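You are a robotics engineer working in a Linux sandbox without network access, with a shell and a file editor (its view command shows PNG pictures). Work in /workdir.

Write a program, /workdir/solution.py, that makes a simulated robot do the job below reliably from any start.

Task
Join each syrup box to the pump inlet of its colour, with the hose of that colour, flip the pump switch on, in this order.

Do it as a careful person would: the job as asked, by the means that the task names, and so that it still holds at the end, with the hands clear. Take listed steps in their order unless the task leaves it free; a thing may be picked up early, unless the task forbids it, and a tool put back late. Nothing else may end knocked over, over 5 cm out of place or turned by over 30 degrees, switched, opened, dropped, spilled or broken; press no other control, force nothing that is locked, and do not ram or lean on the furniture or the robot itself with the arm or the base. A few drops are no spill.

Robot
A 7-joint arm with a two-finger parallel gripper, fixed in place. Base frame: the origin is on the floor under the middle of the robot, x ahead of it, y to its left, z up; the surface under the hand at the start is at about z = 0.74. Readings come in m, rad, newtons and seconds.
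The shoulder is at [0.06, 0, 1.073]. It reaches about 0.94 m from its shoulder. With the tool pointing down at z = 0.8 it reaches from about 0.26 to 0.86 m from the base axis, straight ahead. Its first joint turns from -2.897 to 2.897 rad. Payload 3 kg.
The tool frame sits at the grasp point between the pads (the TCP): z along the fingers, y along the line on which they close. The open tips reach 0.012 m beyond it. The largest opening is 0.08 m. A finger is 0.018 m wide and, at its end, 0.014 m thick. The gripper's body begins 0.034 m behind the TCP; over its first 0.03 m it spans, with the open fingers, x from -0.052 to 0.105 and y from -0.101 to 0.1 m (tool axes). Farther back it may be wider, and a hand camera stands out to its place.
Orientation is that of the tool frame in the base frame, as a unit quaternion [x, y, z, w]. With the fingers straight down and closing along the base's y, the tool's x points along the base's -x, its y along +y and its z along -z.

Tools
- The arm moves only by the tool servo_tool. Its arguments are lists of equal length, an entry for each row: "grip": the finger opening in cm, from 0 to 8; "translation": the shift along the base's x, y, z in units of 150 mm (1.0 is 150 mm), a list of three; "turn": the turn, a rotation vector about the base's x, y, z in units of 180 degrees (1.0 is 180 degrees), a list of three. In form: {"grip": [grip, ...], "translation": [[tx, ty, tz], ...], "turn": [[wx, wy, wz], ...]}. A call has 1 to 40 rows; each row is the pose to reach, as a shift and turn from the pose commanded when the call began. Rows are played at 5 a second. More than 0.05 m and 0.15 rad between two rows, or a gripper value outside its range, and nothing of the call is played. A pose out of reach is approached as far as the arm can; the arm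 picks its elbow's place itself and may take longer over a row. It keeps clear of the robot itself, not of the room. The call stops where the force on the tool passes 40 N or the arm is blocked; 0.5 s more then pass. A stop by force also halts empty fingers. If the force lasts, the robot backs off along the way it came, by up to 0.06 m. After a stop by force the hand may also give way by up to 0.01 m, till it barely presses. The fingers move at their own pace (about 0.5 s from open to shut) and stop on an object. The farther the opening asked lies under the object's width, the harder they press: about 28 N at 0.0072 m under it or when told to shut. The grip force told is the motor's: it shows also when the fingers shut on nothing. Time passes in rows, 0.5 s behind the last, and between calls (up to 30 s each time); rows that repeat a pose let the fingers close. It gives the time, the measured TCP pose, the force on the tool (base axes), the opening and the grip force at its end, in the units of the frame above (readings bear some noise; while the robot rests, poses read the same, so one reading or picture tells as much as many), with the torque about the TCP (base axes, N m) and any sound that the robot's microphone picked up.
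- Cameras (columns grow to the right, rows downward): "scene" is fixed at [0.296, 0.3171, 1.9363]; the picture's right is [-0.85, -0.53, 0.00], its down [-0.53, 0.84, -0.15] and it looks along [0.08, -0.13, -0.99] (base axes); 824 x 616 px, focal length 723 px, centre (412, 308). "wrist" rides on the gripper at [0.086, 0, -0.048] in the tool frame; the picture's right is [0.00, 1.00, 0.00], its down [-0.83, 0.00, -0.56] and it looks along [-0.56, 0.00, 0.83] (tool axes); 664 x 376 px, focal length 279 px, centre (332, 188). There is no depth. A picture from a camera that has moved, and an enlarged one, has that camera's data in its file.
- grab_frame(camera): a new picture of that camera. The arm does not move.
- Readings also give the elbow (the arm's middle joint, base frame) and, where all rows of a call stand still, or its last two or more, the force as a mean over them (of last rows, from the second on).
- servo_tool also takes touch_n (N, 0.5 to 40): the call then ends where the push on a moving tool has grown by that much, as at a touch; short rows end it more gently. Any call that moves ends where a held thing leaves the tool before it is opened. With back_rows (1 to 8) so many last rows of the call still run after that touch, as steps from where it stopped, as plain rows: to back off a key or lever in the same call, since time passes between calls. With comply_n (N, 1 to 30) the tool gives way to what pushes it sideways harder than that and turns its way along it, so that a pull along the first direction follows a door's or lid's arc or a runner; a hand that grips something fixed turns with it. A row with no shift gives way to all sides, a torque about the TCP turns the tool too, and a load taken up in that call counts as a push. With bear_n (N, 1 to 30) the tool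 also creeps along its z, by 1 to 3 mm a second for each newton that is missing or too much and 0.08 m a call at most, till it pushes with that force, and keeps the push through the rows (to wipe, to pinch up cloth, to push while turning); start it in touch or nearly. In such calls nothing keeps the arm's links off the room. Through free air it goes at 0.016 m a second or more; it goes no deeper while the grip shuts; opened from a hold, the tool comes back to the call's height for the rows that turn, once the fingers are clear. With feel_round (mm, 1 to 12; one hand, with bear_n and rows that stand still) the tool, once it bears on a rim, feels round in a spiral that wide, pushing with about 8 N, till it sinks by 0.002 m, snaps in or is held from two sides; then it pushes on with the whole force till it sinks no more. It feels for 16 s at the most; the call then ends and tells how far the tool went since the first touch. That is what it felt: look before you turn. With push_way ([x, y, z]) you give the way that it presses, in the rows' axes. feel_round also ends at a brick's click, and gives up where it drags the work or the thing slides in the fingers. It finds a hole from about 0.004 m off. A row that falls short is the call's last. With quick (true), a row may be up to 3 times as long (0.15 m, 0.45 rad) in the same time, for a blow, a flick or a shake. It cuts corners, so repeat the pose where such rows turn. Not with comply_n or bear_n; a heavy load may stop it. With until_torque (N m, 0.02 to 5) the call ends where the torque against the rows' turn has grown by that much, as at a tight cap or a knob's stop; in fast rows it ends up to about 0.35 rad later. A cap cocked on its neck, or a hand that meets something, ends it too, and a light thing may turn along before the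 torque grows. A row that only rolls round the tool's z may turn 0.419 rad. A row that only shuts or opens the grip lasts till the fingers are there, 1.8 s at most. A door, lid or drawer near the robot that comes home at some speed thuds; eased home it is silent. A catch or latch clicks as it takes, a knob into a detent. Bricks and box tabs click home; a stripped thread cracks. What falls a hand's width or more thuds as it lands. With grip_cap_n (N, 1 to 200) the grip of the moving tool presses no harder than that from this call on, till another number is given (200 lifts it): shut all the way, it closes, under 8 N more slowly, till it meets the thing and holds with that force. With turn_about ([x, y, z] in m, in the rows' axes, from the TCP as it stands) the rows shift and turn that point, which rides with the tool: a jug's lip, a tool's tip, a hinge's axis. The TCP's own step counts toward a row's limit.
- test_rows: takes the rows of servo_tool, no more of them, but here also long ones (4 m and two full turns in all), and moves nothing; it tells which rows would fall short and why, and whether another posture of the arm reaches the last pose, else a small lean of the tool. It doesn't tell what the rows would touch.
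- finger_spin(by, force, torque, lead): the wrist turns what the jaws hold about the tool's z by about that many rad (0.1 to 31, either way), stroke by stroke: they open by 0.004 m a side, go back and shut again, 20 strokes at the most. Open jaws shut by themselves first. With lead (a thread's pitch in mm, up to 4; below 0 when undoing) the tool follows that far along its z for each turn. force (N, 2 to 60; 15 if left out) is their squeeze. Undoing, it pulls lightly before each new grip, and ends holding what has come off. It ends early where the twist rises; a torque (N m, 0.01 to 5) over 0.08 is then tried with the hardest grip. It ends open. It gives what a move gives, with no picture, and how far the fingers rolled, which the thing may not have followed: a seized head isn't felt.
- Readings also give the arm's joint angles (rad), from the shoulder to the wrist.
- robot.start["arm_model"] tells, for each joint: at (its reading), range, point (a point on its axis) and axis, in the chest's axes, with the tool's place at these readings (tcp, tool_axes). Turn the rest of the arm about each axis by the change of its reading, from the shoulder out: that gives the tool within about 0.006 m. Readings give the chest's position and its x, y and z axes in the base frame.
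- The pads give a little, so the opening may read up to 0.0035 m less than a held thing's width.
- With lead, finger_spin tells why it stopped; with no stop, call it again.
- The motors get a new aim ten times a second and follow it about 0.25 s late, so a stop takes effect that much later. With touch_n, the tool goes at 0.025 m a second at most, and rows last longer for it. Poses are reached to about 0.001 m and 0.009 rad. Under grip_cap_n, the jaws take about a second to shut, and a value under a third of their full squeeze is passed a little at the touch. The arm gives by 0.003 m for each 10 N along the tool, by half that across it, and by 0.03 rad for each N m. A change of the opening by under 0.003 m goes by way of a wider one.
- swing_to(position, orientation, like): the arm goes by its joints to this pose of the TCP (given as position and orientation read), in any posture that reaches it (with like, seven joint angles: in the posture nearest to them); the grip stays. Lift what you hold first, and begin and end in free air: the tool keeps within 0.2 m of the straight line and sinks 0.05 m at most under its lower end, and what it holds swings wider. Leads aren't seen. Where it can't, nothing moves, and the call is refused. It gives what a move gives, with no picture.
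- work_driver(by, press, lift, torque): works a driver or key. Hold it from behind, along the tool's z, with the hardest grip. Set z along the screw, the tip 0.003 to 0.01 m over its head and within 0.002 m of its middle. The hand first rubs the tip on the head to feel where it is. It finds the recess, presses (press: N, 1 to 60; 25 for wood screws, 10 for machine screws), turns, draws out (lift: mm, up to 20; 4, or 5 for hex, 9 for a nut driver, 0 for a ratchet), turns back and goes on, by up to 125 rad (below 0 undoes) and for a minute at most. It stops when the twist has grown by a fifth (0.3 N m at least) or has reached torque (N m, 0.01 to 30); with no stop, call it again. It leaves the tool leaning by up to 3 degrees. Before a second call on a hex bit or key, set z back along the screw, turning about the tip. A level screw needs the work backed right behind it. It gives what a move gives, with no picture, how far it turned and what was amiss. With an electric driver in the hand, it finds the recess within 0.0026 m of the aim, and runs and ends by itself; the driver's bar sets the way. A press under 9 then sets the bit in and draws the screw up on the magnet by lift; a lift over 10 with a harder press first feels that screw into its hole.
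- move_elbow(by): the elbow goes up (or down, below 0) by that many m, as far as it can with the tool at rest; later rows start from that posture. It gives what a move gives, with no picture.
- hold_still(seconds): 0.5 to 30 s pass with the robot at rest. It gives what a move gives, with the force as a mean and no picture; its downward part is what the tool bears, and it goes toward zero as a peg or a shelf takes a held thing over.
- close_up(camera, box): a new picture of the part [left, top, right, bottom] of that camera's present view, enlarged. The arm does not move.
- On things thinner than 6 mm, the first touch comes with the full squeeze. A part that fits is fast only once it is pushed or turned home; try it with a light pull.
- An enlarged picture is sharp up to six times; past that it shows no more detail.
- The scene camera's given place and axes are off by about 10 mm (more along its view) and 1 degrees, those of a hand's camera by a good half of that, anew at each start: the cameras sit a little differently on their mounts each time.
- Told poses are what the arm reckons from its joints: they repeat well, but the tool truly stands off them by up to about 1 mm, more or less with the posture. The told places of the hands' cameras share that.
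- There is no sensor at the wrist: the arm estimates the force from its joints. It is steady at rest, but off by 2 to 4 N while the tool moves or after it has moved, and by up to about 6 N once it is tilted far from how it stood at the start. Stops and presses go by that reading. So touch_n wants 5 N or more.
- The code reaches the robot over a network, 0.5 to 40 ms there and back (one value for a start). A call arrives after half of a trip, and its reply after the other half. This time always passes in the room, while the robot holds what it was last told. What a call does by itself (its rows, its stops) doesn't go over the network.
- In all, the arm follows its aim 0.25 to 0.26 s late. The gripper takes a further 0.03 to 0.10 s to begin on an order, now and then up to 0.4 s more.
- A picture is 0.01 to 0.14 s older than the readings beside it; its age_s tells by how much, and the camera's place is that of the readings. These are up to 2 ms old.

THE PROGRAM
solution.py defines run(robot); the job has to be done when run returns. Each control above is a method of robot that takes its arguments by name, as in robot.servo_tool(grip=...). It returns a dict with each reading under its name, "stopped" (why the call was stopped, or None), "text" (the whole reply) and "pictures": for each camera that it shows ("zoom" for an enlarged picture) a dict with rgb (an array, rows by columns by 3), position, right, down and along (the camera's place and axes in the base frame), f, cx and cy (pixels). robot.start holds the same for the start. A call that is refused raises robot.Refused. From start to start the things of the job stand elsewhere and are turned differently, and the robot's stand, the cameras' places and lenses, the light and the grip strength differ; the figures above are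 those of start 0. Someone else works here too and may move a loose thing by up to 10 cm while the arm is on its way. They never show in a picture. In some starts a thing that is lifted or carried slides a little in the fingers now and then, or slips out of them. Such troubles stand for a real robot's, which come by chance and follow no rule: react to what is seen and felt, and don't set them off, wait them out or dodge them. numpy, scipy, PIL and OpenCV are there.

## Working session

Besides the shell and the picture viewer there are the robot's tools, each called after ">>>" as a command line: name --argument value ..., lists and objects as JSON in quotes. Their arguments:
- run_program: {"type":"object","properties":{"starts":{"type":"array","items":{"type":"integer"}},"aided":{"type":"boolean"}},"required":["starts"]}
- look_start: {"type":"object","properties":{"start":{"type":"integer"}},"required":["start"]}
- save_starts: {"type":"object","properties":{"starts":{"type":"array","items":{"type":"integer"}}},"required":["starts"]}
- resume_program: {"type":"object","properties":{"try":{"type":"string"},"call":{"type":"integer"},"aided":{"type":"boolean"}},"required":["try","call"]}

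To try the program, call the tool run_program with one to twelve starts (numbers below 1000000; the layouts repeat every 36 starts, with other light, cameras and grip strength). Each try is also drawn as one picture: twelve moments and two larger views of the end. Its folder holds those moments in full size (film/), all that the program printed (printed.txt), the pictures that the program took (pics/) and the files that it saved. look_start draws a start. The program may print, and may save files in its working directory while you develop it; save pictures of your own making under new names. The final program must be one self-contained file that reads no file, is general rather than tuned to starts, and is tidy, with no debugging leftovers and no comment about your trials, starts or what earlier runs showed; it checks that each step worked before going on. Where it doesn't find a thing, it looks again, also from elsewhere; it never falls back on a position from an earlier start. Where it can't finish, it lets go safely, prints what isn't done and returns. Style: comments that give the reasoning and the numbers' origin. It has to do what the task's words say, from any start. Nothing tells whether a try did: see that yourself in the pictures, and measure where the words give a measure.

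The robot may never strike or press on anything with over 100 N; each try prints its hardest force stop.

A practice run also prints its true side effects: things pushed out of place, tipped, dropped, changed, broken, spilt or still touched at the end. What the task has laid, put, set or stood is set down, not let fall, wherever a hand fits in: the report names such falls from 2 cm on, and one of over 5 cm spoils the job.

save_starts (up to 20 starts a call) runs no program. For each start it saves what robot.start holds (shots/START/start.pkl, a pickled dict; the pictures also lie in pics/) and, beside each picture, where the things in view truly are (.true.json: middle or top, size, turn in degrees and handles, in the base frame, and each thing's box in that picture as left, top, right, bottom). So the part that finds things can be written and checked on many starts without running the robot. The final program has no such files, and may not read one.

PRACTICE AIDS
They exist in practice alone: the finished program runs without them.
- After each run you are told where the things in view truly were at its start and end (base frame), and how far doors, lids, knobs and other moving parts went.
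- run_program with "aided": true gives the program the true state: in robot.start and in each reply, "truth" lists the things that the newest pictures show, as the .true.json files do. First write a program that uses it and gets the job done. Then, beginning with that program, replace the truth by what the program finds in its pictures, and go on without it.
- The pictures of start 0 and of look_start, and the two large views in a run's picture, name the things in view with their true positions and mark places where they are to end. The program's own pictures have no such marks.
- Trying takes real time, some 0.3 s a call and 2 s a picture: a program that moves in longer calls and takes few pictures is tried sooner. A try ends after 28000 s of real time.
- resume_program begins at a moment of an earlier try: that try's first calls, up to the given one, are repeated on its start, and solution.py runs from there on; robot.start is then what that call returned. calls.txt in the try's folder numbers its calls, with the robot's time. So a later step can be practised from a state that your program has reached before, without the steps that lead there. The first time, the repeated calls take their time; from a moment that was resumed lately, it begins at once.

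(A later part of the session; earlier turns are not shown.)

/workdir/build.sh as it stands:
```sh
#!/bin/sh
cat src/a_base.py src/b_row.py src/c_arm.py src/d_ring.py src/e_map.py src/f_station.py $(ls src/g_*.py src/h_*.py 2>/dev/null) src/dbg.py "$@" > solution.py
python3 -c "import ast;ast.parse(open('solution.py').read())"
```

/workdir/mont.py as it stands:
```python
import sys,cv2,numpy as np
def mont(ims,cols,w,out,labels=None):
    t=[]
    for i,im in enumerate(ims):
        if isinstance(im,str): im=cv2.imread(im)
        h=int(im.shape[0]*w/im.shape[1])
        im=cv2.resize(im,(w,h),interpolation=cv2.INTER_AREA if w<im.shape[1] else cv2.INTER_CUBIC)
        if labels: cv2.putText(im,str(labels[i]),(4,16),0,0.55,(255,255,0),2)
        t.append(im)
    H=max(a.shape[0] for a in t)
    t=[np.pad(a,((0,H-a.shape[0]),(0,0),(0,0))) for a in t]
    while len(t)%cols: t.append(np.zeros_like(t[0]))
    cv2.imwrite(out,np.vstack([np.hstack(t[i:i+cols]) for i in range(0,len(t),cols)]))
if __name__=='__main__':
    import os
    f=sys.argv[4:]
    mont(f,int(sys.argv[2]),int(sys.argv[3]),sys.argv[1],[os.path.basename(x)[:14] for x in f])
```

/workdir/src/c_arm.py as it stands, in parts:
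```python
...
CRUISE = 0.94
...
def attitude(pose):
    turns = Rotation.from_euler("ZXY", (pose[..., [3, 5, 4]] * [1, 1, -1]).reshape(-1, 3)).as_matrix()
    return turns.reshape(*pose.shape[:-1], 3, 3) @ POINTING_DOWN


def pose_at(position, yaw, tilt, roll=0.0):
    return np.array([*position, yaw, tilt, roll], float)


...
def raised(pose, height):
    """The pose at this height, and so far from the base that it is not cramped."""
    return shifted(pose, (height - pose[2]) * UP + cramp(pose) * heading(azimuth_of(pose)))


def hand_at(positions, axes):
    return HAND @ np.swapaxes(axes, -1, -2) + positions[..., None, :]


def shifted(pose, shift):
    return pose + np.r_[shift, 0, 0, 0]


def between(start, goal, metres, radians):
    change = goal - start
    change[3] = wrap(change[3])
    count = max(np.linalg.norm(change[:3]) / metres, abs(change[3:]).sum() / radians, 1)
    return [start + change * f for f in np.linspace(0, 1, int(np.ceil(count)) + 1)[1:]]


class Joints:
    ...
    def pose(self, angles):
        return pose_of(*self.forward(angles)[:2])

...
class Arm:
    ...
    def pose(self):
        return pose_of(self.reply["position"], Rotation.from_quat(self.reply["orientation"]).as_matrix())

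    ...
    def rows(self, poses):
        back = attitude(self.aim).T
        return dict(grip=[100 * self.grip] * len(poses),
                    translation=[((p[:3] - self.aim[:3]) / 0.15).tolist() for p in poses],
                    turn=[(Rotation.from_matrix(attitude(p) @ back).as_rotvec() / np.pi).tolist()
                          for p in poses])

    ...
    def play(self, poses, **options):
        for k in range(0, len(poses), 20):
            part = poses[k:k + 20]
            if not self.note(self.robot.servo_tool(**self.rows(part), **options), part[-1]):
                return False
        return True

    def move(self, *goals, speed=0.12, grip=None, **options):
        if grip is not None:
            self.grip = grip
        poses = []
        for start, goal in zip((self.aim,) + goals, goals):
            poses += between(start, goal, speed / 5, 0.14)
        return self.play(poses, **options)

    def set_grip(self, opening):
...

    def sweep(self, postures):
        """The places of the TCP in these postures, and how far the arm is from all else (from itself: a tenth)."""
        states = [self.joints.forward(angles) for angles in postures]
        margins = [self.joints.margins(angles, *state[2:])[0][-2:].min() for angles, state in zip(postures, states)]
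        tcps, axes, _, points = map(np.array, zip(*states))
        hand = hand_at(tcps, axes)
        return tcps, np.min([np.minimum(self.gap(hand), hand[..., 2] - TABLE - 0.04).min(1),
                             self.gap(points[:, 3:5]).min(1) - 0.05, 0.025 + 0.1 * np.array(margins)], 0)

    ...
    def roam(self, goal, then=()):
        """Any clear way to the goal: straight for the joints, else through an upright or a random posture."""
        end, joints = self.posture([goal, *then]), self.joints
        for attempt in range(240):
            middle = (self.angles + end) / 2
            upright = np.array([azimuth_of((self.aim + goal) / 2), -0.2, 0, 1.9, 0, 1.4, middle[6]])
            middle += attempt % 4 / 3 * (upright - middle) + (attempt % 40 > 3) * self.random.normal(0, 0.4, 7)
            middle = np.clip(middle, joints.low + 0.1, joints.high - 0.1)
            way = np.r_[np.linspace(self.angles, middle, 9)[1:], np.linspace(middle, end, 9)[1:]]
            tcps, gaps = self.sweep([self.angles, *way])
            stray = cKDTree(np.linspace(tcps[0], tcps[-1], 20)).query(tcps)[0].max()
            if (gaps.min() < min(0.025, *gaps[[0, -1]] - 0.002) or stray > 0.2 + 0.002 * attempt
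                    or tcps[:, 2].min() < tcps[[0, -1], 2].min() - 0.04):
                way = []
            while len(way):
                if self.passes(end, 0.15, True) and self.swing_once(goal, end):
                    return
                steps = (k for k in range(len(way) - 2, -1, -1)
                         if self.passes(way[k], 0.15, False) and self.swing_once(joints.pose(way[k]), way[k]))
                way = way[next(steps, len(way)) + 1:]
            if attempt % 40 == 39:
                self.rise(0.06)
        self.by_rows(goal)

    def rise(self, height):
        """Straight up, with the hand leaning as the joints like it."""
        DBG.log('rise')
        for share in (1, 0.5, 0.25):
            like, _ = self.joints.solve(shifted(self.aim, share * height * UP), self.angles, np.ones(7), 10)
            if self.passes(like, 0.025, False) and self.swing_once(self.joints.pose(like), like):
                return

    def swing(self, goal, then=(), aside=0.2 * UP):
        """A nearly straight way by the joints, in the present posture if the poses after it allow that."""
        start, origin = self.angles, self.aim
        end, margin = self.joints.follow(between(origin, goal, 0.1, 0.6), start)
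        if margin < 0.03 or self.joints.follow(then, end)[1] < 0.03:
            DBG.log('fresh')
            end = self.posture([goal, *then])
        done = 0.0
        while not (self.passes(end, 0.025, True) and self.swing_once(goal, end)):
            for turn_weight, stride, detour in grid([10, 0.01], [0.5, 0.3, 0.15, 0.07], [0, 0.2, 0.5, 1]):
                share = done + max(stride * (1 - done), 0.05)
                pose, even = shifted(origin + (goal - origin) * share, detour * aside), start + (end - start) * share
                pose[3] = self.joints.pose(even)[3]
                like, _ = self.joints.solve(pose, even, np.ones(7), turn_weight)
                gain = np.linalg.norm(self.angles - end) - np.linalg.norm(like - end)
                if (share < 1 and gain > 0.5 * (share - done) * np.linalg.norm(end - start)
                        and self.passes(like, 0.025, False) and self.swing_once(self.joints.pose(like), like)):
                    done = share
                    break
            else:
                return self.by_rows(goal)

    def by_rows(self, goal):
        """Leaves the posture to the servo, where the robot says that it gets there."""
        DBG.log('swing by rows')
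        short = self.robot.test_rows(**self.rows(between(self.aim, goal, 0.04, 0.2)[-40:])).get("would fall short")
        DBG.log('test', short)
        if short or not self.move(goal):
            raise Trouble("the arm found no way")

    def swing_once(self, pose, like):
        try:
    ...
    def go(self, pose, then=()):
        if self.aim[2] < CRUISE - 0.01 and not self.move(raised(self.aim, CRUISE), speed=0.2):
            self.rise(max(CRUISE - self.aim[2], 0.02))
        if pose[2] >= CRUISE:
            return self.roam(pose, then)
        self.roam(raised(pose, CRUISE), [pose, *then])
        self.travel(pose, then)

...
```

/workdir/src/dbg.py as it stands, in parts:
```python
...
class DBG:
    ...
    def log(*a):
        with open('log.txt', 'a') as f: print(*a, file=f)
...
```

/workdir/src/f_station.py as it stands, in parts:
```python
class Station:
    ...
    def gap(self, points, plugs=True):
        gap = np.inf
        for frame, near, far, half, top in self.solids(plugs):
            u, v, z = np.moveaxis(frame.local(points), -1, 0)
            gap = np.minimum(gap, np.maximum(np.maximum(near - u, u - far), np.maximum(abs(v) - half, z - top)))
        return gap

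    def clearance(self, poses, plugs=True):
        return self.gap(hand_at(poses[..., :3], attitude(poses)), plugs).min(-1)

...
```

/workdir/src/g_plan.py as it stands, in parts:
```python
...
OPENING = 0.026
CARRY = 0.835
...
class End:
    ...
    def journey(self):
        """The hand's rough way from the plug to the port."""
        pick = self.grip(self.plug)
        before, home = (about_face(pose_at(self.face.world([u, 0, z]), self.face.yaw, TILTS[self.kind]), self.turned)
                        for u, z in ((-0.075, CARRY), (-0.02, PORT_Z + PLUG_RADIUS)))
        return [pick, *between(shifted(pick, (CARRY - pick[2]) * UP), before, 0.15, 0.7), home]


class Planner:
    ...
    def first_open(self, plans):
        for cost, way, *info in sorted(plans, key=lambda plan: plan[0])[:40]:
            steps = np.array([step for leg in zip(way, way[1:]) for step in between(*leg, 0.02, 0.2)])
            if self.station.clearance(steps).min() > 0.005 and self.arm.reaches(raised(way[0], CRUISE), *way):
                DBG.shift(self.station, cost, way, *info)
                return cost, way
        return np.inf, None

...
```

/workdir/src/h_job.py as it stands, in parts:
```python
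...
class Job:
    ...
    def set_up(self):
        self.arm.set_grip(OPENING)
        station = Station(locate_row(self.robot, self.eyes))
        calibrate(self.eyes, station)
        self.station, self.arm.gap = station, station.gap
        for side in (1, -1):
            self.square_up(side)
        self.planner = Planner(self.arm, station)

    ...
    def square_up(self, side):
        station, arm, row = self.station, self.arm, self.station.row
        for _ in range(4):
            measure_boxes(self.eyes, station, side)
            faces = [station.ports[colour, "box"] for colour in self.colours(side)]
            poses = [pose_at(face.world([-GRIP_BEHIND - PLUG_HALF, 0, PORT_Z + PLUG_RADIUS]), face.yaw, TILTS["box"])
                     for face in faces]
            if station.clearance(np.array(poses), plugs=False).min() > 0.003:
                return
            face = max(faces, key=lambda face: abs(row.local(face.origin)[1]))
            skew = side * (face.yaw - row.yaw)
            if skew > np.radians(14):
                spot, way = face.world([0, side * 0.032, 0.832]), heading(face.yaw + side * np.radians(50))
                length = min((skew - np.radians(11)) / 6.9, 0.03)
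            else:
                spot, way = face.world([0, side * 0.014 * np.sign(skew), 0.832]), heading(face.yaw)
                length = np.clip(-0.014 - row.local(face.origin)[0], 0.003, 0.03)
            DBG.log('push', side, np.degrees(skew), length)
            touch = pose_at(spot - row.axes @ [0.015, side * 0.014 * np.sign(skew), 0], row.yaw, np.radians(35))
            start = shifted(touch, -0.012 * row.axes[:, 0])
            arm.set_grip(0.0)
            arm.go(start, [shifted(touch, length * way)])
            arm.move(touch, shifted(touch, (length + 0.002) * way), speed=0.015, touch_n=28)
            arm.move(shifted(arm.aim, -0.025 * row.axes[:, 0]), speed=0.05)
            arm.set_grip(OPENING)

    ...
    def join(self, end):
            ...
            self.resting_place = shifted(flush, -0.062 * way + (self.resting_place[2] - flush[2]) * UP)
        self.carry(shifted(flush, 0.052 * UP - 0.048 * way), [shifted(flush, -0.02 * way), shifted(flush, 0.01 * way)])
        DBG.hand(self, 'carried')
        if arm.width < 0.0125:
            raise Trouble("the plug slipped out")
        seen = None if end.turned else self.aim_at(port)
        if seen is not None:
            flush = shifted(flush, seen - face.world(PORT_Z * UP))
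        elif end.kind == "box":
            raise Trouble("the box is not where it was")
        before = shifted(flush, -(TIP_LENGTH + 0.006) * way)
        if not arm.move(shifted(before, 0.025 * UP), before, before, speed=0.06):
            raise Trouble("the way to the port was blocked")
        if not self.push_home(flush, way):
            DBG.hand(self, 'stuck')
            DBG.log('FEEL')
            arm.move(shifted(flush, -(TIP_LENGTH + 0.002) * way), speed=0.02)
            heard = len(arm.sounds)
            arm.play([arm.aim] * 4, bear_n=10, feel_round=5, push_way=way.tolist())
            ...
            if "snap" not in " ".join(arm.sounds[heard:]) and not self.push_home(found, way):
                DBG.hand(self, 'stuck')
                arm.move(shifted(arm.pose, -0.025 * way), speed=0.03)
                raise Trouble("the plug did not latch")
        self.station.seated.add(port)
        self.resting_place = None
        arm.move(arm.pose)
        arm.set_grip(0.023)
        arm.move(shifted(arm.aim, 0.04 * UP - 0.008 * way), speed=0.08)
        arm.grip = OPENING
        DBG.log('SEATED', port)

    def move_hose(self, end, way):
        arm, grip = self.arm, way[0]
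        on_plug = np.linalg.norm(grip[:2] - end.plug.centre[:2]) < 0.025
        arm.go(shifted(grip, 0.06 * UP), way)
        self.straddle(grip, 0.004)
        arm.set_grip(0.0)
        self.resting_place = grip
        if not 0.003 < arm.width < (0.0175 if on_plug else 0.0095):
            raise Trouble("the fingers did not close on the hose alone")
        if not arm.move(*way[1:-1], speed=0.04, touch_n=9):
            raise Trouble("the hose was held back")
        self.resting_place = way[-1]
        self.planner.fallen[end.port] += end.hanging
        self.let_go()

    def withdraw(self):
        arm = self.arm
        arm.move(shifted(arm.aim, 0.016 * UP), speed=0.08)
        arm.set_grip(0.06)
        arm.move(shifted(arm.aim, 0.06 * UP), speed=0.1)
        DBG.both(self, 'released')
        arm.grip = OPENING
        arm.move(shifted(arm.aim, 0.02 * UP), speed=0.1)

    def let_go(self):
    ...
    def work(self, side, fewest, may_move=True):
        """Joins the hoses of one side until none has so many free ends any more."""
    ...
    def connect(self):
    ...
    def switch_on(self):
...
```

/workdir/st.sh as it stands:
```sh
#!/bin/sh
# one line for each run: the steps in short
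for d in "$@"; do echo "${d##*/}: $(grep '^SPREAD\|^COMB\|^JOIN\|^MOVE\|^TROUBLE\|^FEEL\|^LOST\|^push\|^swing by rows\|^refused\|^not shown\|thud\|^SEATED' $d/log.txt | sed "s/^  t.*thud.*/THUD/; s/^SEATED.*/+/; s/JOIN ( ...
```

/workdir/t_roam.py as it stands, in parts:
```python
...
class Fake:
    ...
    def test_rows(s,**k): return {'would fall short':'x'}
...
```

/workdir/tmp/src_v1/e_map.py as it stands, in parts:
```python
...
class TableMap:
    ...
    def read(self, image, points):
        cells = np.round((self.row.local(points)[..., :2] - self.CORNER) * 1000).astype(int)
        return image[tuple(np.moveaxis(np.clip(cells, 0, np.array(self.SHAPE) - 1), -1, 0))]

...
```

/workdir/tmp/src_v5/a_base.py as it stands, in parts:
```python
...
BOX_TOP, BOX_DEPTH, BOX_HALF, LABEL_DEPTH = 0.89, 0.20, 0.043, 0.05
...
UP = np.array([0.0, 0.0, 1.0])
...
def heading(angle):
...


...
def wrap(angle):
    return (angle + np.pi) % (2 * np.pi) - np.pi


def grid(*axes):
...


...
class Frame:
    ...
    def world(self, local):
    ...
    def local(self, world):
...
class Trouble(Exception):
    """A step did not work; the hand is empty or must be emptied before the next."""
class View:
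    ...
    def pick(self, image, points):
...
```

>>> resume_program --try "026_start141" --call 814

```text
start 141: the program ran to its end; ended at 1068 s after 22 calls; force stops 0; side effects: sy yellow hose is still touched; picture: runs/027_start141/film.png
truly, at the start (base frame, m): brown hose middle [0.333, 0.517, 0.744]; brown hose plug middle [0.337, 0.695, 0.748], turned 3.0 degrees; brown hose plug middle [0.33, 0.339, 0.748], turned 178.0 degrees; orange hose middle [0.455, 0.056, 0.744]; orange hose plug middle [0.468, 0.234, 0.748], turned -3.0 degrees; orange hose plug middle [0.448, -0.122, 0.748], turned 177.0 degrees; red hose middle [0.356, 0.535, 0.748]; red hose plug middle [0.353, 0.714, 0.748], turned 176.0 degrees; red hose plug middle [0.369, 0.355, 0.748], turned 6.0 degrees; green hose middle [0.369, -0.02, 0.744]; green hose plug middle [0.372, 0.158, 0.748], turned 0.0 degrees; green hose plug middle [0.372, -0.198, 0.748], turned 180.0 degrees; blue hose middle [0.426, 0.444, 0.744]; blue hose plug middle [0.43, 0.624, 0.748], turned -2.0 degrees; blue hose plug middle [0.43, 0.266, 0.748], turned -180.0 degrees; yellow hose middle [0.334, 0.044, 0.746]
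truly, at the end (base frame, m): brown hose middle [0.43, 0.391, 0.778]; brown hose plug middle [0.513, 0.512, 0.784], turned -89.0 degrees; brown hose plug middle [0.513, 0.27, 0.785], turned -91.0 degrees; orange hose middle [0.44, 0.11, 0.807]; orange hose plug middle [0.513, 0.229, 0.785], turned -88.0 degrees; orange hose plug middle [0.512, -0.012, 0.785], turned -91.0 degrees; red hose middle [0.432, 0.473, 0.78]; red hose plug middle [0.493, 0.614, 0.785], turned 108.0 degrees; red hose plug middle [0.512, 0.351, 0.785], turned 88.0 degrees; green hose middle [0.434, 0.024, 0.774]; green hose plug middle [0.512, 0.149, 0.785], turned -88.0 degrees; green hose plug middle [0.513, -0.101, 0.785], turned -92.0 degrees; blue hose middle [0.411, 0.365, 0.766]; blue hose plug middle [0.512, 0.422, 0.784], turned -90.0 degrees; blue hose plug middle [0.512, 0.31, 0.785], turned -90.0 degrees; yellow hose middle [0.412, 0.11, 0.858]
[0.4939, 0.0781, 0.8124] [2.5, 0.1, 1.2] [-0.14, 0.38, -0.31] None
[0.4902, 0.0786, 0.8317] [5.3, 0.4, -1.9] [0.01, 0.1, -0.3] None
[0.4916, 0.0797, 0.8515] [6.9, 1.0, -5.0] [-0.02, -0.31, -0.24] None
[0.4933, 0.08, 0.8691] [13.3, 3.3, -9.0] [-0.02, -0.75, -0.55] None
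[0.4927, 0.0802, 0.8884] [12.6, 3.9, -11.4] [-0.04, -1.26, -0.71] None
[0.4929, 0.0807, 0.9078] [14.6, 9.0, -16.7] [-0.28, -1.99, -1.42] None
```

```bash
cd /workdir; ./build.sh; python3 - <<'E'
import cv2
from mont import mont
d='runs/027_start141/'
mont([cv2.imread(d+'s%d.jpg'%k) for k in (0,2,4,6)],2,780,'tmp/m.png',['0','2','4','6'])
E
```

```text
(no output)
```

View /workdir/tmp/m.png

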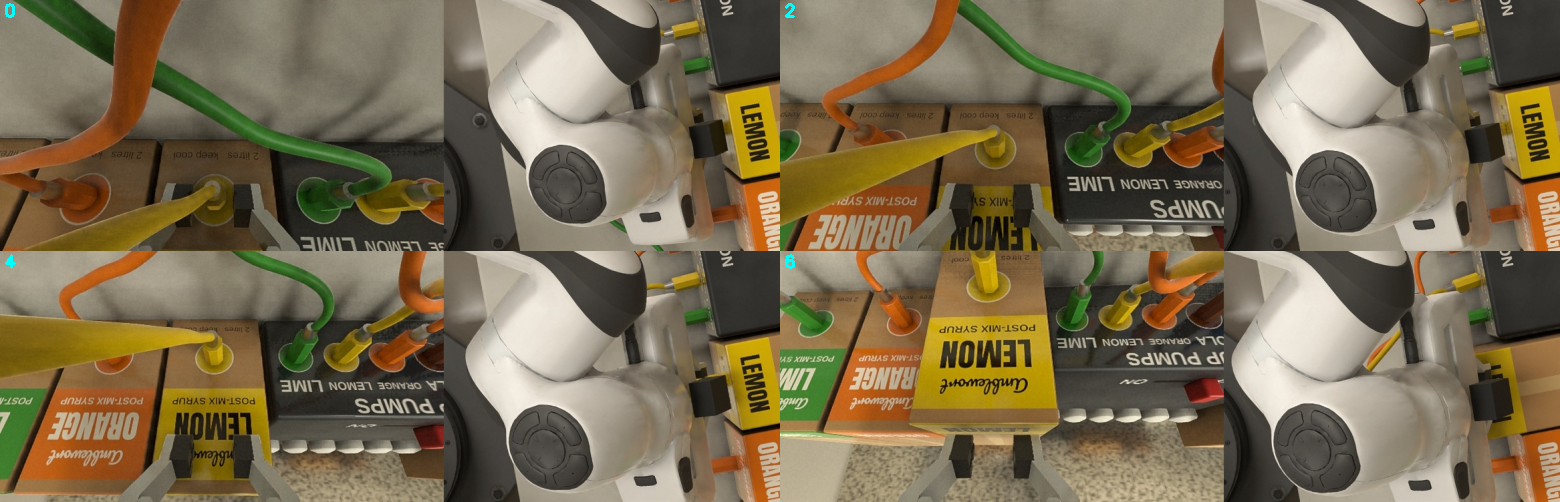

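```bash
cd /workdir; cat > e_look.py <<'E'
def run(robot):
    import base64
    robot.start.update(robot.hold_still(seconds=0.5)); robot.start.update(_pk.loads(base64.b64decode(MODEL)))
    arm=Arm(robot); arm.grip=0.023
    sc=View(robot.grab_frame(camera='scene')['pictures']['scene'])
    def shot(n):
        P=robot.grab_frame(camera='wrist')['pictures']['wrist']['rgb']
        cv2.imwrite('s%d.jpg'%n,P[...,::-1])
        print(n,np.round(arm.pose[:3],3),np.round(np.degrees(arm.pose[3:])),arm.force,arm.reply['ft_torque'],(arm.reply['stopped'] or '')[:60],arm.sounds)
    p0=arm.aim
    arm.move(shifted(p0,[-0.008,0,0.04]),shifted(p0,[-0.008,0,0.147]),speed=0.06,touch_n=6); shot(0)
    low=shifted(p0,[-0.008,0,0.04]); arm.move(low,speed=0.05); shot(1)
    q=shifted(p0,[-0.008,0,0.06]); q[4]=np.radians(58)
    arm.move(q,speed=0.05,touch_n=6); shot(2)
    arm.move(shifted(q,0.04*UP),speed=0.05,touch_n=6); shot(3)
    arm.move(shifted(q,0.11*UP),speed=0.05,touch_n=6); shot(4)
E
python3 - <<'E'
import pickle,base64
s=pickle.load(open('shots/33/start.pkl','rb'))
open('tmp/model33.py','w').write('MODEL="%s"\n'%base64.b64encode(pickle.dumps({x:s[x] for x in ('arm_model','chest position','chest axes')})).decode())
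E
./build.sh tmp/model33.py e_look.py
```

```text
(no output)
```

>>> resume_program --try "026_start141" --call 814

```text
start 141: the program ran to its end; ended at 1070 s after 12 calls; force stops 0; side effects: sy yellow hose is still touched; picture: runs/028_start141/film.png
truly, at the start (base frame, m): brown hose middle [0.333, 0.517, 0.744]; brown hose plug middle [0.337, 0.695, 0.748], turned 3.0 degrees; brown hose plug middle [0.33, 0.339, 0.748], turned 178.0 degrees; orange hose middle [0.455, 0.056, 0.744]; orange hose plug middle [0.468, 0.234, 0.748], turned -3.0 degrees; orange hose plug middle [0.448, -0.122, 0.748], turned 177.0 degrees; red hose middle [0.356, 0.535, 0.748]; red hose plug middle [0.353, 0.714, 0.748], turned 176.0 degrees; red hose plug middle [0.369, 0.355, 0.748], turned 6.0 degrees; green hose middle [0.369, -0.02, 0.744]; green hose plug middle [0.372, 0.158, 0.748], turned 0.0 degrees; green hose plug middle [0.372, -0.198, 0.748], turned 180.0 degrees; blue hose middle [0.426, 0.444, 0.744]; blue hose plug middle [0.43, 0.624, 0.748], turned -2.0 degrees; blue hose plug middle [0.43, 0.266, 0.748], turned -180.0 degrees; yellow hose middle [0.334, 0.044, 0.746]
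truly, at the end (base frame, m): brown hose middle [0.43, 0.391, 0.778]; brown hose plug middle [0.513, 0.512, 0.784], turned -89.0 degrees; brown hose plug middle [0.513, 0.27, 0.785], turned -91.0 degrees; orange hose middle [0.432, 0.109, 0.787]; orange hose plug middle [0.513, 0.229, 0.785], turned -88.0 degrees; orange hose plug middle [0.512, -0.012, 0.785], turned -91.0 degrees; red hose middle [0.432, 0.473, 0.78]; red hose plug middle [0.493, 0.614, 0.785], turned 108.0 degrees; red hose plug middle [0.512, 0.351, 0.785], turned 88.0 degrees; green hose middle [0.434, 0.024, 0.774]; green hose plug middle [0.512, 0.149, 0.785], turned -88.0 degrees; green hose plug middle [0.513, -0.101, 0.785], turned -92.0 degrees; blue hose middle [0.411, 0.365, 0.766]; blue hose plug middle [0.512, 0.422, 0.784], turned -90.0 degrees; blue hose plug middle [0.512, 0.31, 0.785], turned -90.0 degrees; yellow hose middle [0.423, 0.115, 0.832]
0 [0.49  0.078 0.832] [-1. 29. -0.] [ 3.7  0.8 -0.1] [0.01, 0.34, -0.22] stopped in row 5: the force on the tool changed by as much a []
1 [0.49  0.078 0.832] [ 0. 29. -0.] [ 4.5  0.6 -1.2] [0.07, 0.22, -0.09]  []
2 [0.489 0.078 0.854] [-0. 57. -0.] [-0.5 -0.1  3.3] [-0.22, 0.65, -0.25]  []
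3 [0.49  0.079 0.893] [-0. 58. -0.] [1.6 0.7 0.3] [-0.18, 0.32, -0.43]  []
4 [0.491 0.079 0.913] [-0. 59. -0.] [ 2.9 -0.8 -0.9] [-0.11, 0.12, 0.02] stopped in row 3: the force on the tool changed by as much a []
```

```bash
cd /workdir; ./build.sh; python3 - <<'E'
import cv2
from mont import mont
d='runs/028_start141/'
f=cv2.imread(d+'film.png'); 
mont([cv2.imread(d+'s%d.jpg'%k) for k in (2,3,4)]+[cv2.imread('runs/026_start141/h104_carried.png'),cv2.imread('runs/026_start141/h103_held.png'),cv2.imread('runs/026_start141/f102.jpg')],3,500,'tmp/m.png',['2','3','4','carried','held','fit'])
E
```

```text
(no output)
```

View /workdir/tmp/m.png

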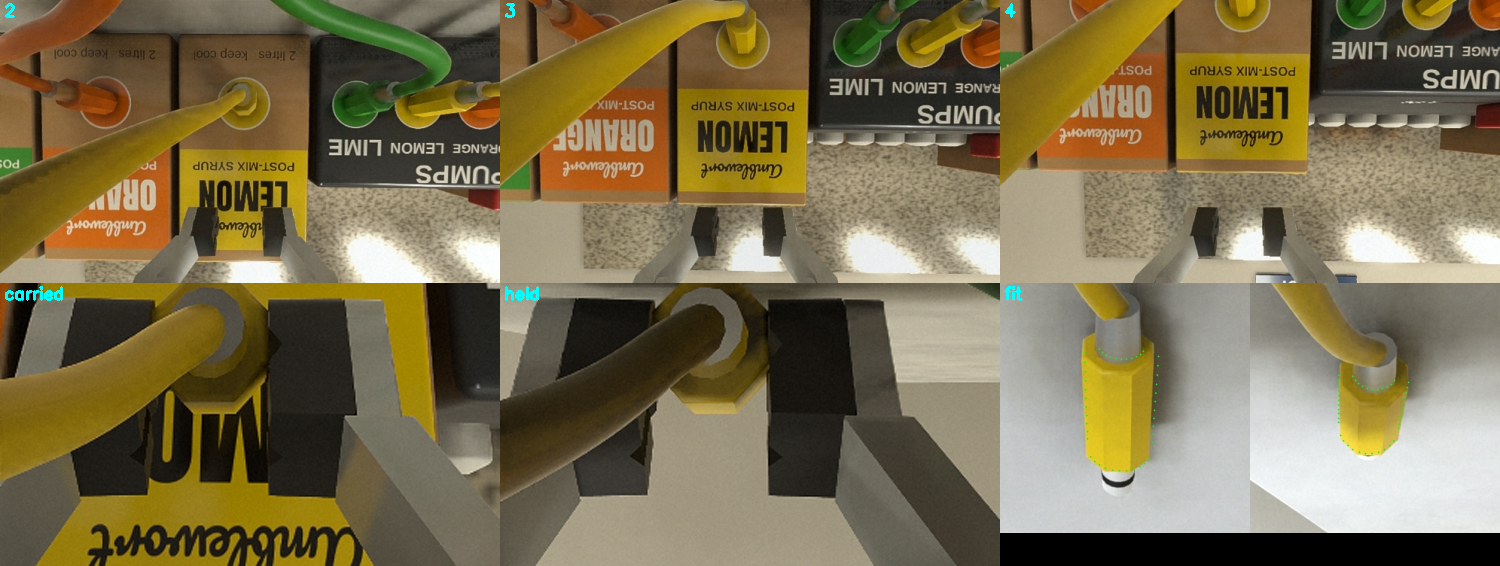

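```bash
cd /workdir; python3 - <<'E'
import cv2
from mont import mont
a=cv2.imread('runs/026_start75/film/01_12s.png'); b=cv2.imread('runs/026_start75/film/06_55s.png'); c=cv2.imread('runs/026_start141/film/08_734s.png')
print(a.shape)
s=a.shape[1]/268
def cr(im,x,y,r=28): 
    x,y,r=int(x*s),int(y*s),int(r*s); y=max(y,r); return cv2.resize(im[y-r:y+r,x-r:x+r],(400,400),interpolation=cv2.INTER_CUBIC)
mont([cr(a,470-346,105),cr(b,848-666,20),cr(c,138-26,80)],3,400,'tmp/m.png',['','',''])
E
```

```text
(400, 640, 3)
```

View /workdir/tmp/m.png

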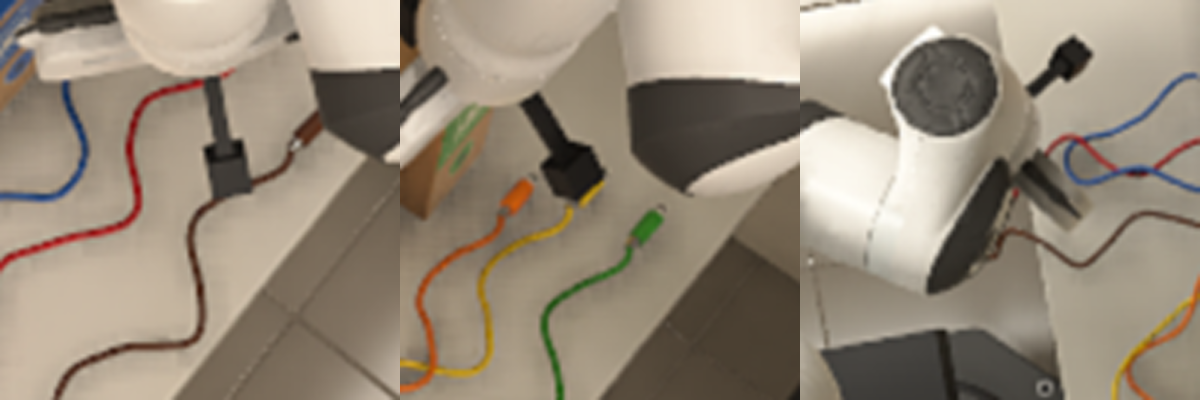

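```bash
cd /workdir; python3 - <<'E'
s=open('e_look.py').read()
i=s.index('    p0=arm.aim')
s=s[:i]+'''    p0=arm.aim
    arm.move(shifted(p0,[-0.008,0,0.04]),shifted(p0,[-0.008,0,0.147]),speed=0.06,touch_n=6); shot(0)
    q=shifted(p0,[-0.012,0.0,0.042]); q[4]=np.radians(45)
    arm.move(q,speed=0.05,touch_n=12); shot(1)
    q=q.copy(); q[3]-=np.radians(45)
    arm.move(q,speed=0.05,touch_n=12); shot(2)
    arm.move(shifted(q,0.05*UP),speed=0.05,touch_n=6); shot(3)
    arm.move(shifted(q,0.13*UP),speed=0.05,touch_n=6); shot(4)
'''
open('e_look.py','w').write(s)
E
./build.sh tmp/model33.py e_look.py
```

```text
(no output)
```

>>> resume_program --try "026_start141" --call 814

```text
start 141: the program ran to its end; ended at 1074 s after 12 calls; force stops 0; side effects: none; picture: runs/029_start141/film.png
truly, at the start (base frame, m): brown hose middle [0.333, 0.517, 0.744]; brown hose plug middle [0.337, 0.695, 0.748], turned 3.0 degrees; brown hose plug middle [0.33, 0.339, 0.748], turned 178.0 degrees; orange hose middle [0.455, 0.056, 0.744]; orange hose plug middle [0.468, 0.234, 0.748], turned -3.0 degrees; orange hose plug middle [0.448, -0.122, 0.748], turned 177.0 degrees; red hose middle [0.356, 0.535, 0.748]; red hose plug middle [0.353, 0.714, 0.748], turned 176.0 degrees; red hose plug middle [0.369, 0.355, 0.748], turned 6.0 degrees; green hose middle [0.369, -0.02, 0.744]; green hose plug middle [0.372, 0.158, 0.748], turned 0.0 degrees; green hose plug middle [0.372, -0.198, 0.748], turned 180.0 degrees; blue hose middle [0.426, 0.444, 0.744]; blue hose plug middle [0.43, 0.624, 0.748], turned -2.0 degrees; blue hose plug middle [0.43, 0.266, 0.748], turned -180.0 degrees; yellow hose middle [0.334, 0.044, 0.746]
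truly, at the end (base frame, m): brown hose middle [0.43, 0.391, 0.778]; brown hose plug middle [0.513, 0.512, 0.784], turned -89.0 degrees; orange hose middle [0.43, 0.109, 0.78]; orange hose plug middle [0.512, -0.012, 0.785], turned -91.0 degrees; red hose middle [0.432, 0.473, 0.78]; red hose plug middle [0.493, 0.614, 0.785], turned 108.0 degrees; red hose plug middle [0.512, 0.351, 0.785], turned 88.0 degrees; green hose middle [0.434, 0.024, 0.774]; green hose plug middle [0.513, -0.101, 0.785], turned -92.0 degrees; blue hose middle [0.411, 0.365, 0.766]; blue hose plug middle [0.512, 0.422, 0.784], turned -90.0 degrees; yellow hose middle [0.41, 0.122, 0.805]; lemon syrup box middle [0.625, 0.078, 0.815], turned -90.0 degrees; orange syrup box middle [0.625, -0.012, 0.815], turned -90.0 degrees; lime syrup box middle [0.625, -0.102, 0.815], turned -90.0 degrees; syrup pump block middle [0.625, 0.25, 0.798], turned -90.0 degrees
0 [0.49  0.078 0.832] [-1. 29. -0.] [ 3.7  0.8 -0.1] [0.01, 0.34, -0.22] stopped in row 5: the force on the tool changed by as much a []
1 [0.485 0.078 0.836] [ 0. 45. -0.] [ 1.6 -0.1  1.5] [0.02, 0.45, 0.08]  []
2 [0.486 0.078 0.836] [-45.  45.  -0.] [ 0.7 -0.3  0.6] [0.0, 0.24, 0.05]  []
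3 [0.485 0.078 0.885] [-45.  45.  -1.] [ 0.8 -1.2  0.9] [0.11, 0.29, -0.07]  []
4 [0.485 0.079 0.965] [-45.  45.  -1.] [ 1.3 -1.   0. ] [0.02, 0.28, -0.1]  []
```

```bash
cd /workdir; ./build.sh; python3 - <<'E'
import cv2,glob
from mont import mont
d=sorted(glob.glob('runs/*_start141'))[-1]+'/'
mont([cv2.imread(d+'s%d.jpg'%k) for k in (1,2,3,4)],4,380,'tmp/m.png',['1','2','3','4'])
E
```

```text
(no output)
```

View /workdir/tmp/m.png

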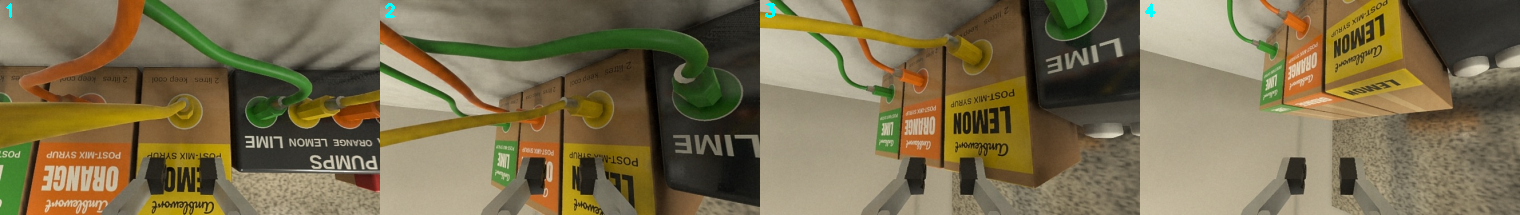

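```bash
cd /workdir; cat > sub.py <<'E'
def sub(f,a,b):
    f='src/'+f; s=open(f).read(); assert s.count(a)==1,(f,a,s.count(a)); open(f,'w').write(s.replace(a,b))
E
python3 - <<'E'
from sub import sub
sub('c_arm.py','''def between(start, goal, metres, radians):
    change = goal - start
    change[3] = wrap(change[3])
    count = max(np.linalg.norm(change[:3]) / metres, abs(change[3:]).sum() / radians, 1)
    return [start + change * f for f in np.linspace(0, 1, int(np.ceil(count)) + 1)[1:]]
''','''def steps_along(way, metres, radians):
    steps = []
    for start, goal in zip(way, way[1:]):
        change = goal - start
        change[3] = wrap(change[3])
        count = max(np.linalg.norm(change[:3]) / metres, abs(change[3:]).sum() / radians, 1)
        steps += [start + change * share for share in np.linspace(0, 1, int(np.ceil(count)) + 1)[1:]]
    return steps
''')
sub('c_arm.py','''    def move(self, *goals, speed=0.12, grip=None, **options):
        if grip is not None:
            self.grip = grip
        poses = []
        for start, goal in zip((self.aim,) + goals, goals):
            poses += between(start, goal, speed / 5, 0.14)
        return self.play(poses, **options)
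''','''    def move(self, *goals, speed=0.12, **options):
        return self.play(steps_along([self.aim, *goals], speed / 5, 0.14), **options)
''')
sub('c_arm.py','between(origin, goal, 0.1, 0.6)','steps_along([origin, goal], 0.1, 0.6)')
sub('c_arm.py','''            else:
                return self.by_rows(goal)

    def by_rows(self, goal):
        """Leaves the posture to the servo, where the robot says that it gets there."""
        DBG.log('swing by rows')
        short = self.robot.test_rows(**self.rows(between(self.aim, goal, 0.04, 0.2)[-40:])).get("would fall short")
        DBG.log('test', short)
        if short or not self.move(goal):
            raise Trouble("the arm found no way")
''','''            else:
                return self.by_rows(goal, aside)

    def by_rows(self, goal, aside):
        """Leaves the posture to the servo, where the robot says that it gets there."""
        DBG.log('swing by rows')
        straight = [self.aim, *steps_along([self.aim, goal], 0.01, 0.1)]
        ways = ([self.aim, shifted(straight[len(straight) // 2], detour * aside), goal] for detour in (0, 0.2, 0.5, 1))
        way = next(filter(self.is_clear, ways), None)
        if (way is None or self.robot.test_rows(**self.rows(steps_along(way, 0.04, 0.2)[-40:])).get("would fall short")
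                or not self.move(*way[1:])):
            raise Trouble("the arm found no way")
''')
sub('c_arm.py','''                self.rise(0.06)
        self.by_rows(goal)
''','''                self.rise(0.06)
        self.by_rows(goal, 0.2 * UP)
''')
sub('c_arm.py','''    def sweep(self, postures):''','''    def is_clear(self, way):
        poses = np.array([way[0], *steps_along(way, 0.005, 0.05)])
        gaps = self.gap(hand_at(poses[:, :3], attitude(poses))).min(1)
        return gaps.min() >= min(0.006, *gaps[[0, -1]] - 0.002)

    def over(self, pose):
        high = raised(pose, CRUISE)
        if self.is_clear([pose, high]):
            return high
        return pose_at([*pose[:2], CRUISE], pose[3], 0.4 * pose[4])

    def sweep(self, postures):''')
sub('c_arm.py','not self.move(raised(self.aim, CRUISE), speed=0.2)','not self.move(self.over(self.aim), speed=0.2)')
sub('c_arm.py','self.roam(raised(pose, CRUISE), [pose, *then])','self.roam(self.over(pose), [pose, *then])')
sub('g_plan.py','*between(shifted(pick, (CARRY - pick[2]) * UP), before, 0.15, 0.7)','*steps_along([shifted(pick, (CARRY - pick[2]) * UP), before], 0.15, 0.7)')
sub('g_plan.py','''            steps = np.array([step for leg in zip(way, way[1:]) for step in between(*leg, 0.02, 0.2)])
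''','''            steps = np.array(steps_along(way, 0.02, 0.2))
''')
sub('h_job.py','face = max(faces, key=lambda face: abs(row.local(face.origin)[1]))','face = min(faces, key=lambda face: row.local(face.world(grid([0], [-BOX_HALF, BOX_HALF], [0])))[:, 0].min())')
sub('h_job.py','''                    if end.kind == "box":
                        self.square_up(side)
''','''                    self.square_up(side)
''')
sub('h_job.py','''        arm.move(shifted(arm.aim, 0.04 * UP - 0.008 * way), speed=0.08)
        arm.grip = OPENING
        DBG.log('SEATED', port)
''','''        DBG.log('SEATED', port)
        self.rise_free(-0.008 * way, np.sign((end.root - face.origin) @ face.axes[:, 1]))

    def rise_free(self, back=0.0, inward=1):
        arm = self.arm
        low = shifted(arm.aim, 0.04 * UP + back)
        way = [low, arm.over(low)]
        for swing in np.radians([45, -45, 70, 0]):
            if arm.move(*way, touch_n=6) or "force" not in (arm.reply["stopped"] or ""):
                arm.grip = OPENING
                return
            DBG.log('HOOKED')
            DBG.both(self, 'hooked')
            for retreat in np.arange(0.004, 0.05, 0.01):
                steep = pose_at(low[:3] - retreat * heading(low[3]), low[3], np.radians(45))
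                aside = steep - [0, 0, 0, inward * swing, 0, 0]
                if self.station.clearance(np.array(steps_along([low, steep, aside], 0.01, 0.1))).min() > 0.004:
                    arm.move(low, steep, aside, speed=0.05, touch_n=12)
                    break
            way = [arm.over(arm.aim)]
        raise Trouble("the hand is caught in a hose")
''')
sub('h_job.py','''        arm.move(shifted(arm.aim, 0.06 * UP), speed=0.1)
        DBG.both(self, 'released')
        arm.grip = OPENING
        arm.move(shifted(arm.aim, 0.02 * UP), speed=0.1)
''','''        self.rise_free()
        DBG.both(self, 'released')
''')
E
grep -n 'between(' src/*.py; python3 - <<'E'
import subprocess
print(subprocess.run("python3 mkres.py runs/026_start141 101 'job.work(-1,1);job.connect();job.switch_on()'",shell=True,capture_output=True,text=True,cwd='/workdir').stdout)
E
```

```text
790 1031.3
```

>>> resume_program --try "026_start141" --call 790

```text
start 141: the program ran to its end; ended at 1098 s after 53 calls; force stops 0; side effects: none; picture: runs/030_start141/film.png
truly, at the start (base frame, m): brown hose middle [0.333, 0.517, 0.744]; brown hose plug middle [0.337, 0.695, 0.748], turned 3.0 degrees; brown hose plug middle [0.33, 0.339, 0.748], turned 178.0 degrees; orange hose middle [0.455, 0.056, 0.744]; orange hose plug middle [0.468, 0.234, 0.748], turned -3.0 degrees; orange hose plug middle [0.448, -0.122, 0.748], turned 177.0 degrees; red hose middle [0.356, 0.535, 0.748]; red hose plug middle [0.353, 0.714, 0.748], turned 176.0 degrees; red hose plug middle [0.369, 0.355, 0.748], turned 6.0 degrees; green hose middle [0.369, -0.02, 0.744]; green hose plug middle [0.372, 0.158, 0.748], turned 0.0 degrees; green hose plug middle [0.372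, -0.198, 0.748], turned 180.0 degrees; blue hose middle [0.426, 0.444, 0.744]; blue hose plug middle [0.43, 0.624, 0.748], turned -2.0 degrees; blue hose plug middle [0.43, 0.266, 0.748], turned -180.0 degrees; yellow hose middle [0.334, 0.044, 0.746]
truly, at the end (base frame, m): brown hose middle [0.43, 0.391, 0.777]; brown hose plug middle [0.513, 0.512, 0.784], turned -89.0 degrees; brown hose plug middle [0.513, 0.27, 0.785], turned -91.0 degrees; orange hose middle [0.43, 0.109, 0.78]; orange hose plug middle [0.513, 0.229, 0.785], turned -88.0 degrees; orange hose plug middle [0.512, -0.012, 0.785], turned -91.0 degrees; red hose middle [0.432, 0.473, 0.78]; red hose plug middle [0.493, 0.614, 0.785], turned 108.0 degrees; red hose plug middle [0.512, 0.351, 0.785], turned 88.0 degrees; green hose middle [0.434, 0.024, 0.774]; green hose plug middle [0.512, 0.149, 0.785], turned -88.0 degrees; green hose plug middle [0.513, -0.101, 0.785], turned -92.0 degrees; blue hose middle [0.411, 0.365, 0.766]; blue hose plug middle [0.512, 0.422, 0.784], turned -90.0 degrees; blue hose plug middle [0.512, 0.31, 0.785], turned -90.0 degrees; yellow hose middle [0.41, 0.122, 0.805]
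12 ['snap', 'click']
```

```bash
cd /workdir; ./build.sh; sed -i 's/\^SPREAD\\|/^SPREAD\\|^HOOKED\\|/' st.sh; ./st.sh runs/030_*; grep -B3 -A6 HOOKED runs/030_start141/log.txt | sed 's/ q \[[^]]*\]//' | cut -c1-150
```

```text
030_start141: Jyel.b+ HOOKED 
  t1061.0 [0.4977, 0.0784, 0.7932] [-0.4, 28.8, -0.0] F [1.7, 0.4, 1.9] w 0.0229   
SEATED ('yellow', 'box')
  t1063.6 [0.4908, 0.0787, 0.8338] [-0.6, 29.3, 0.0] F [2.9, -1.1, 0.5] w 0.0229 stopped in row 3: the force on the tool changed by as much as was ask
HOOKED
  t1066.2 [0.4852, 0.0789, 0.8332] [-45.0, 44.8, 0.1] F [1.0, -1.4, 1.2] w 0.0229   
  t1071.0 [0.4843, 0.0782, 0.9399] [-44.9, 44.5, -0.0] F [0.2, -0.3, 0.8] w 0.0229   
swing [ 0.9 -0.1 -0.   2.2  0.2  1.1  0.8] margin 0.82
  t1074.9 [0.4234, 0.4387, 1.1096] [-0.0, 1.5, 32.3] F [1.8, -0.2, 2.7] w 0.0229   
  t1076.6 [0.3528, 0.3883, 1.0297] [0.5, -12.9, 0.1] F [1.7, -1.3, 2.4] w 0.0229   
swing [0.8 0.5 0.  1.4 0.3 1.5 0.8] margin 0.97
```

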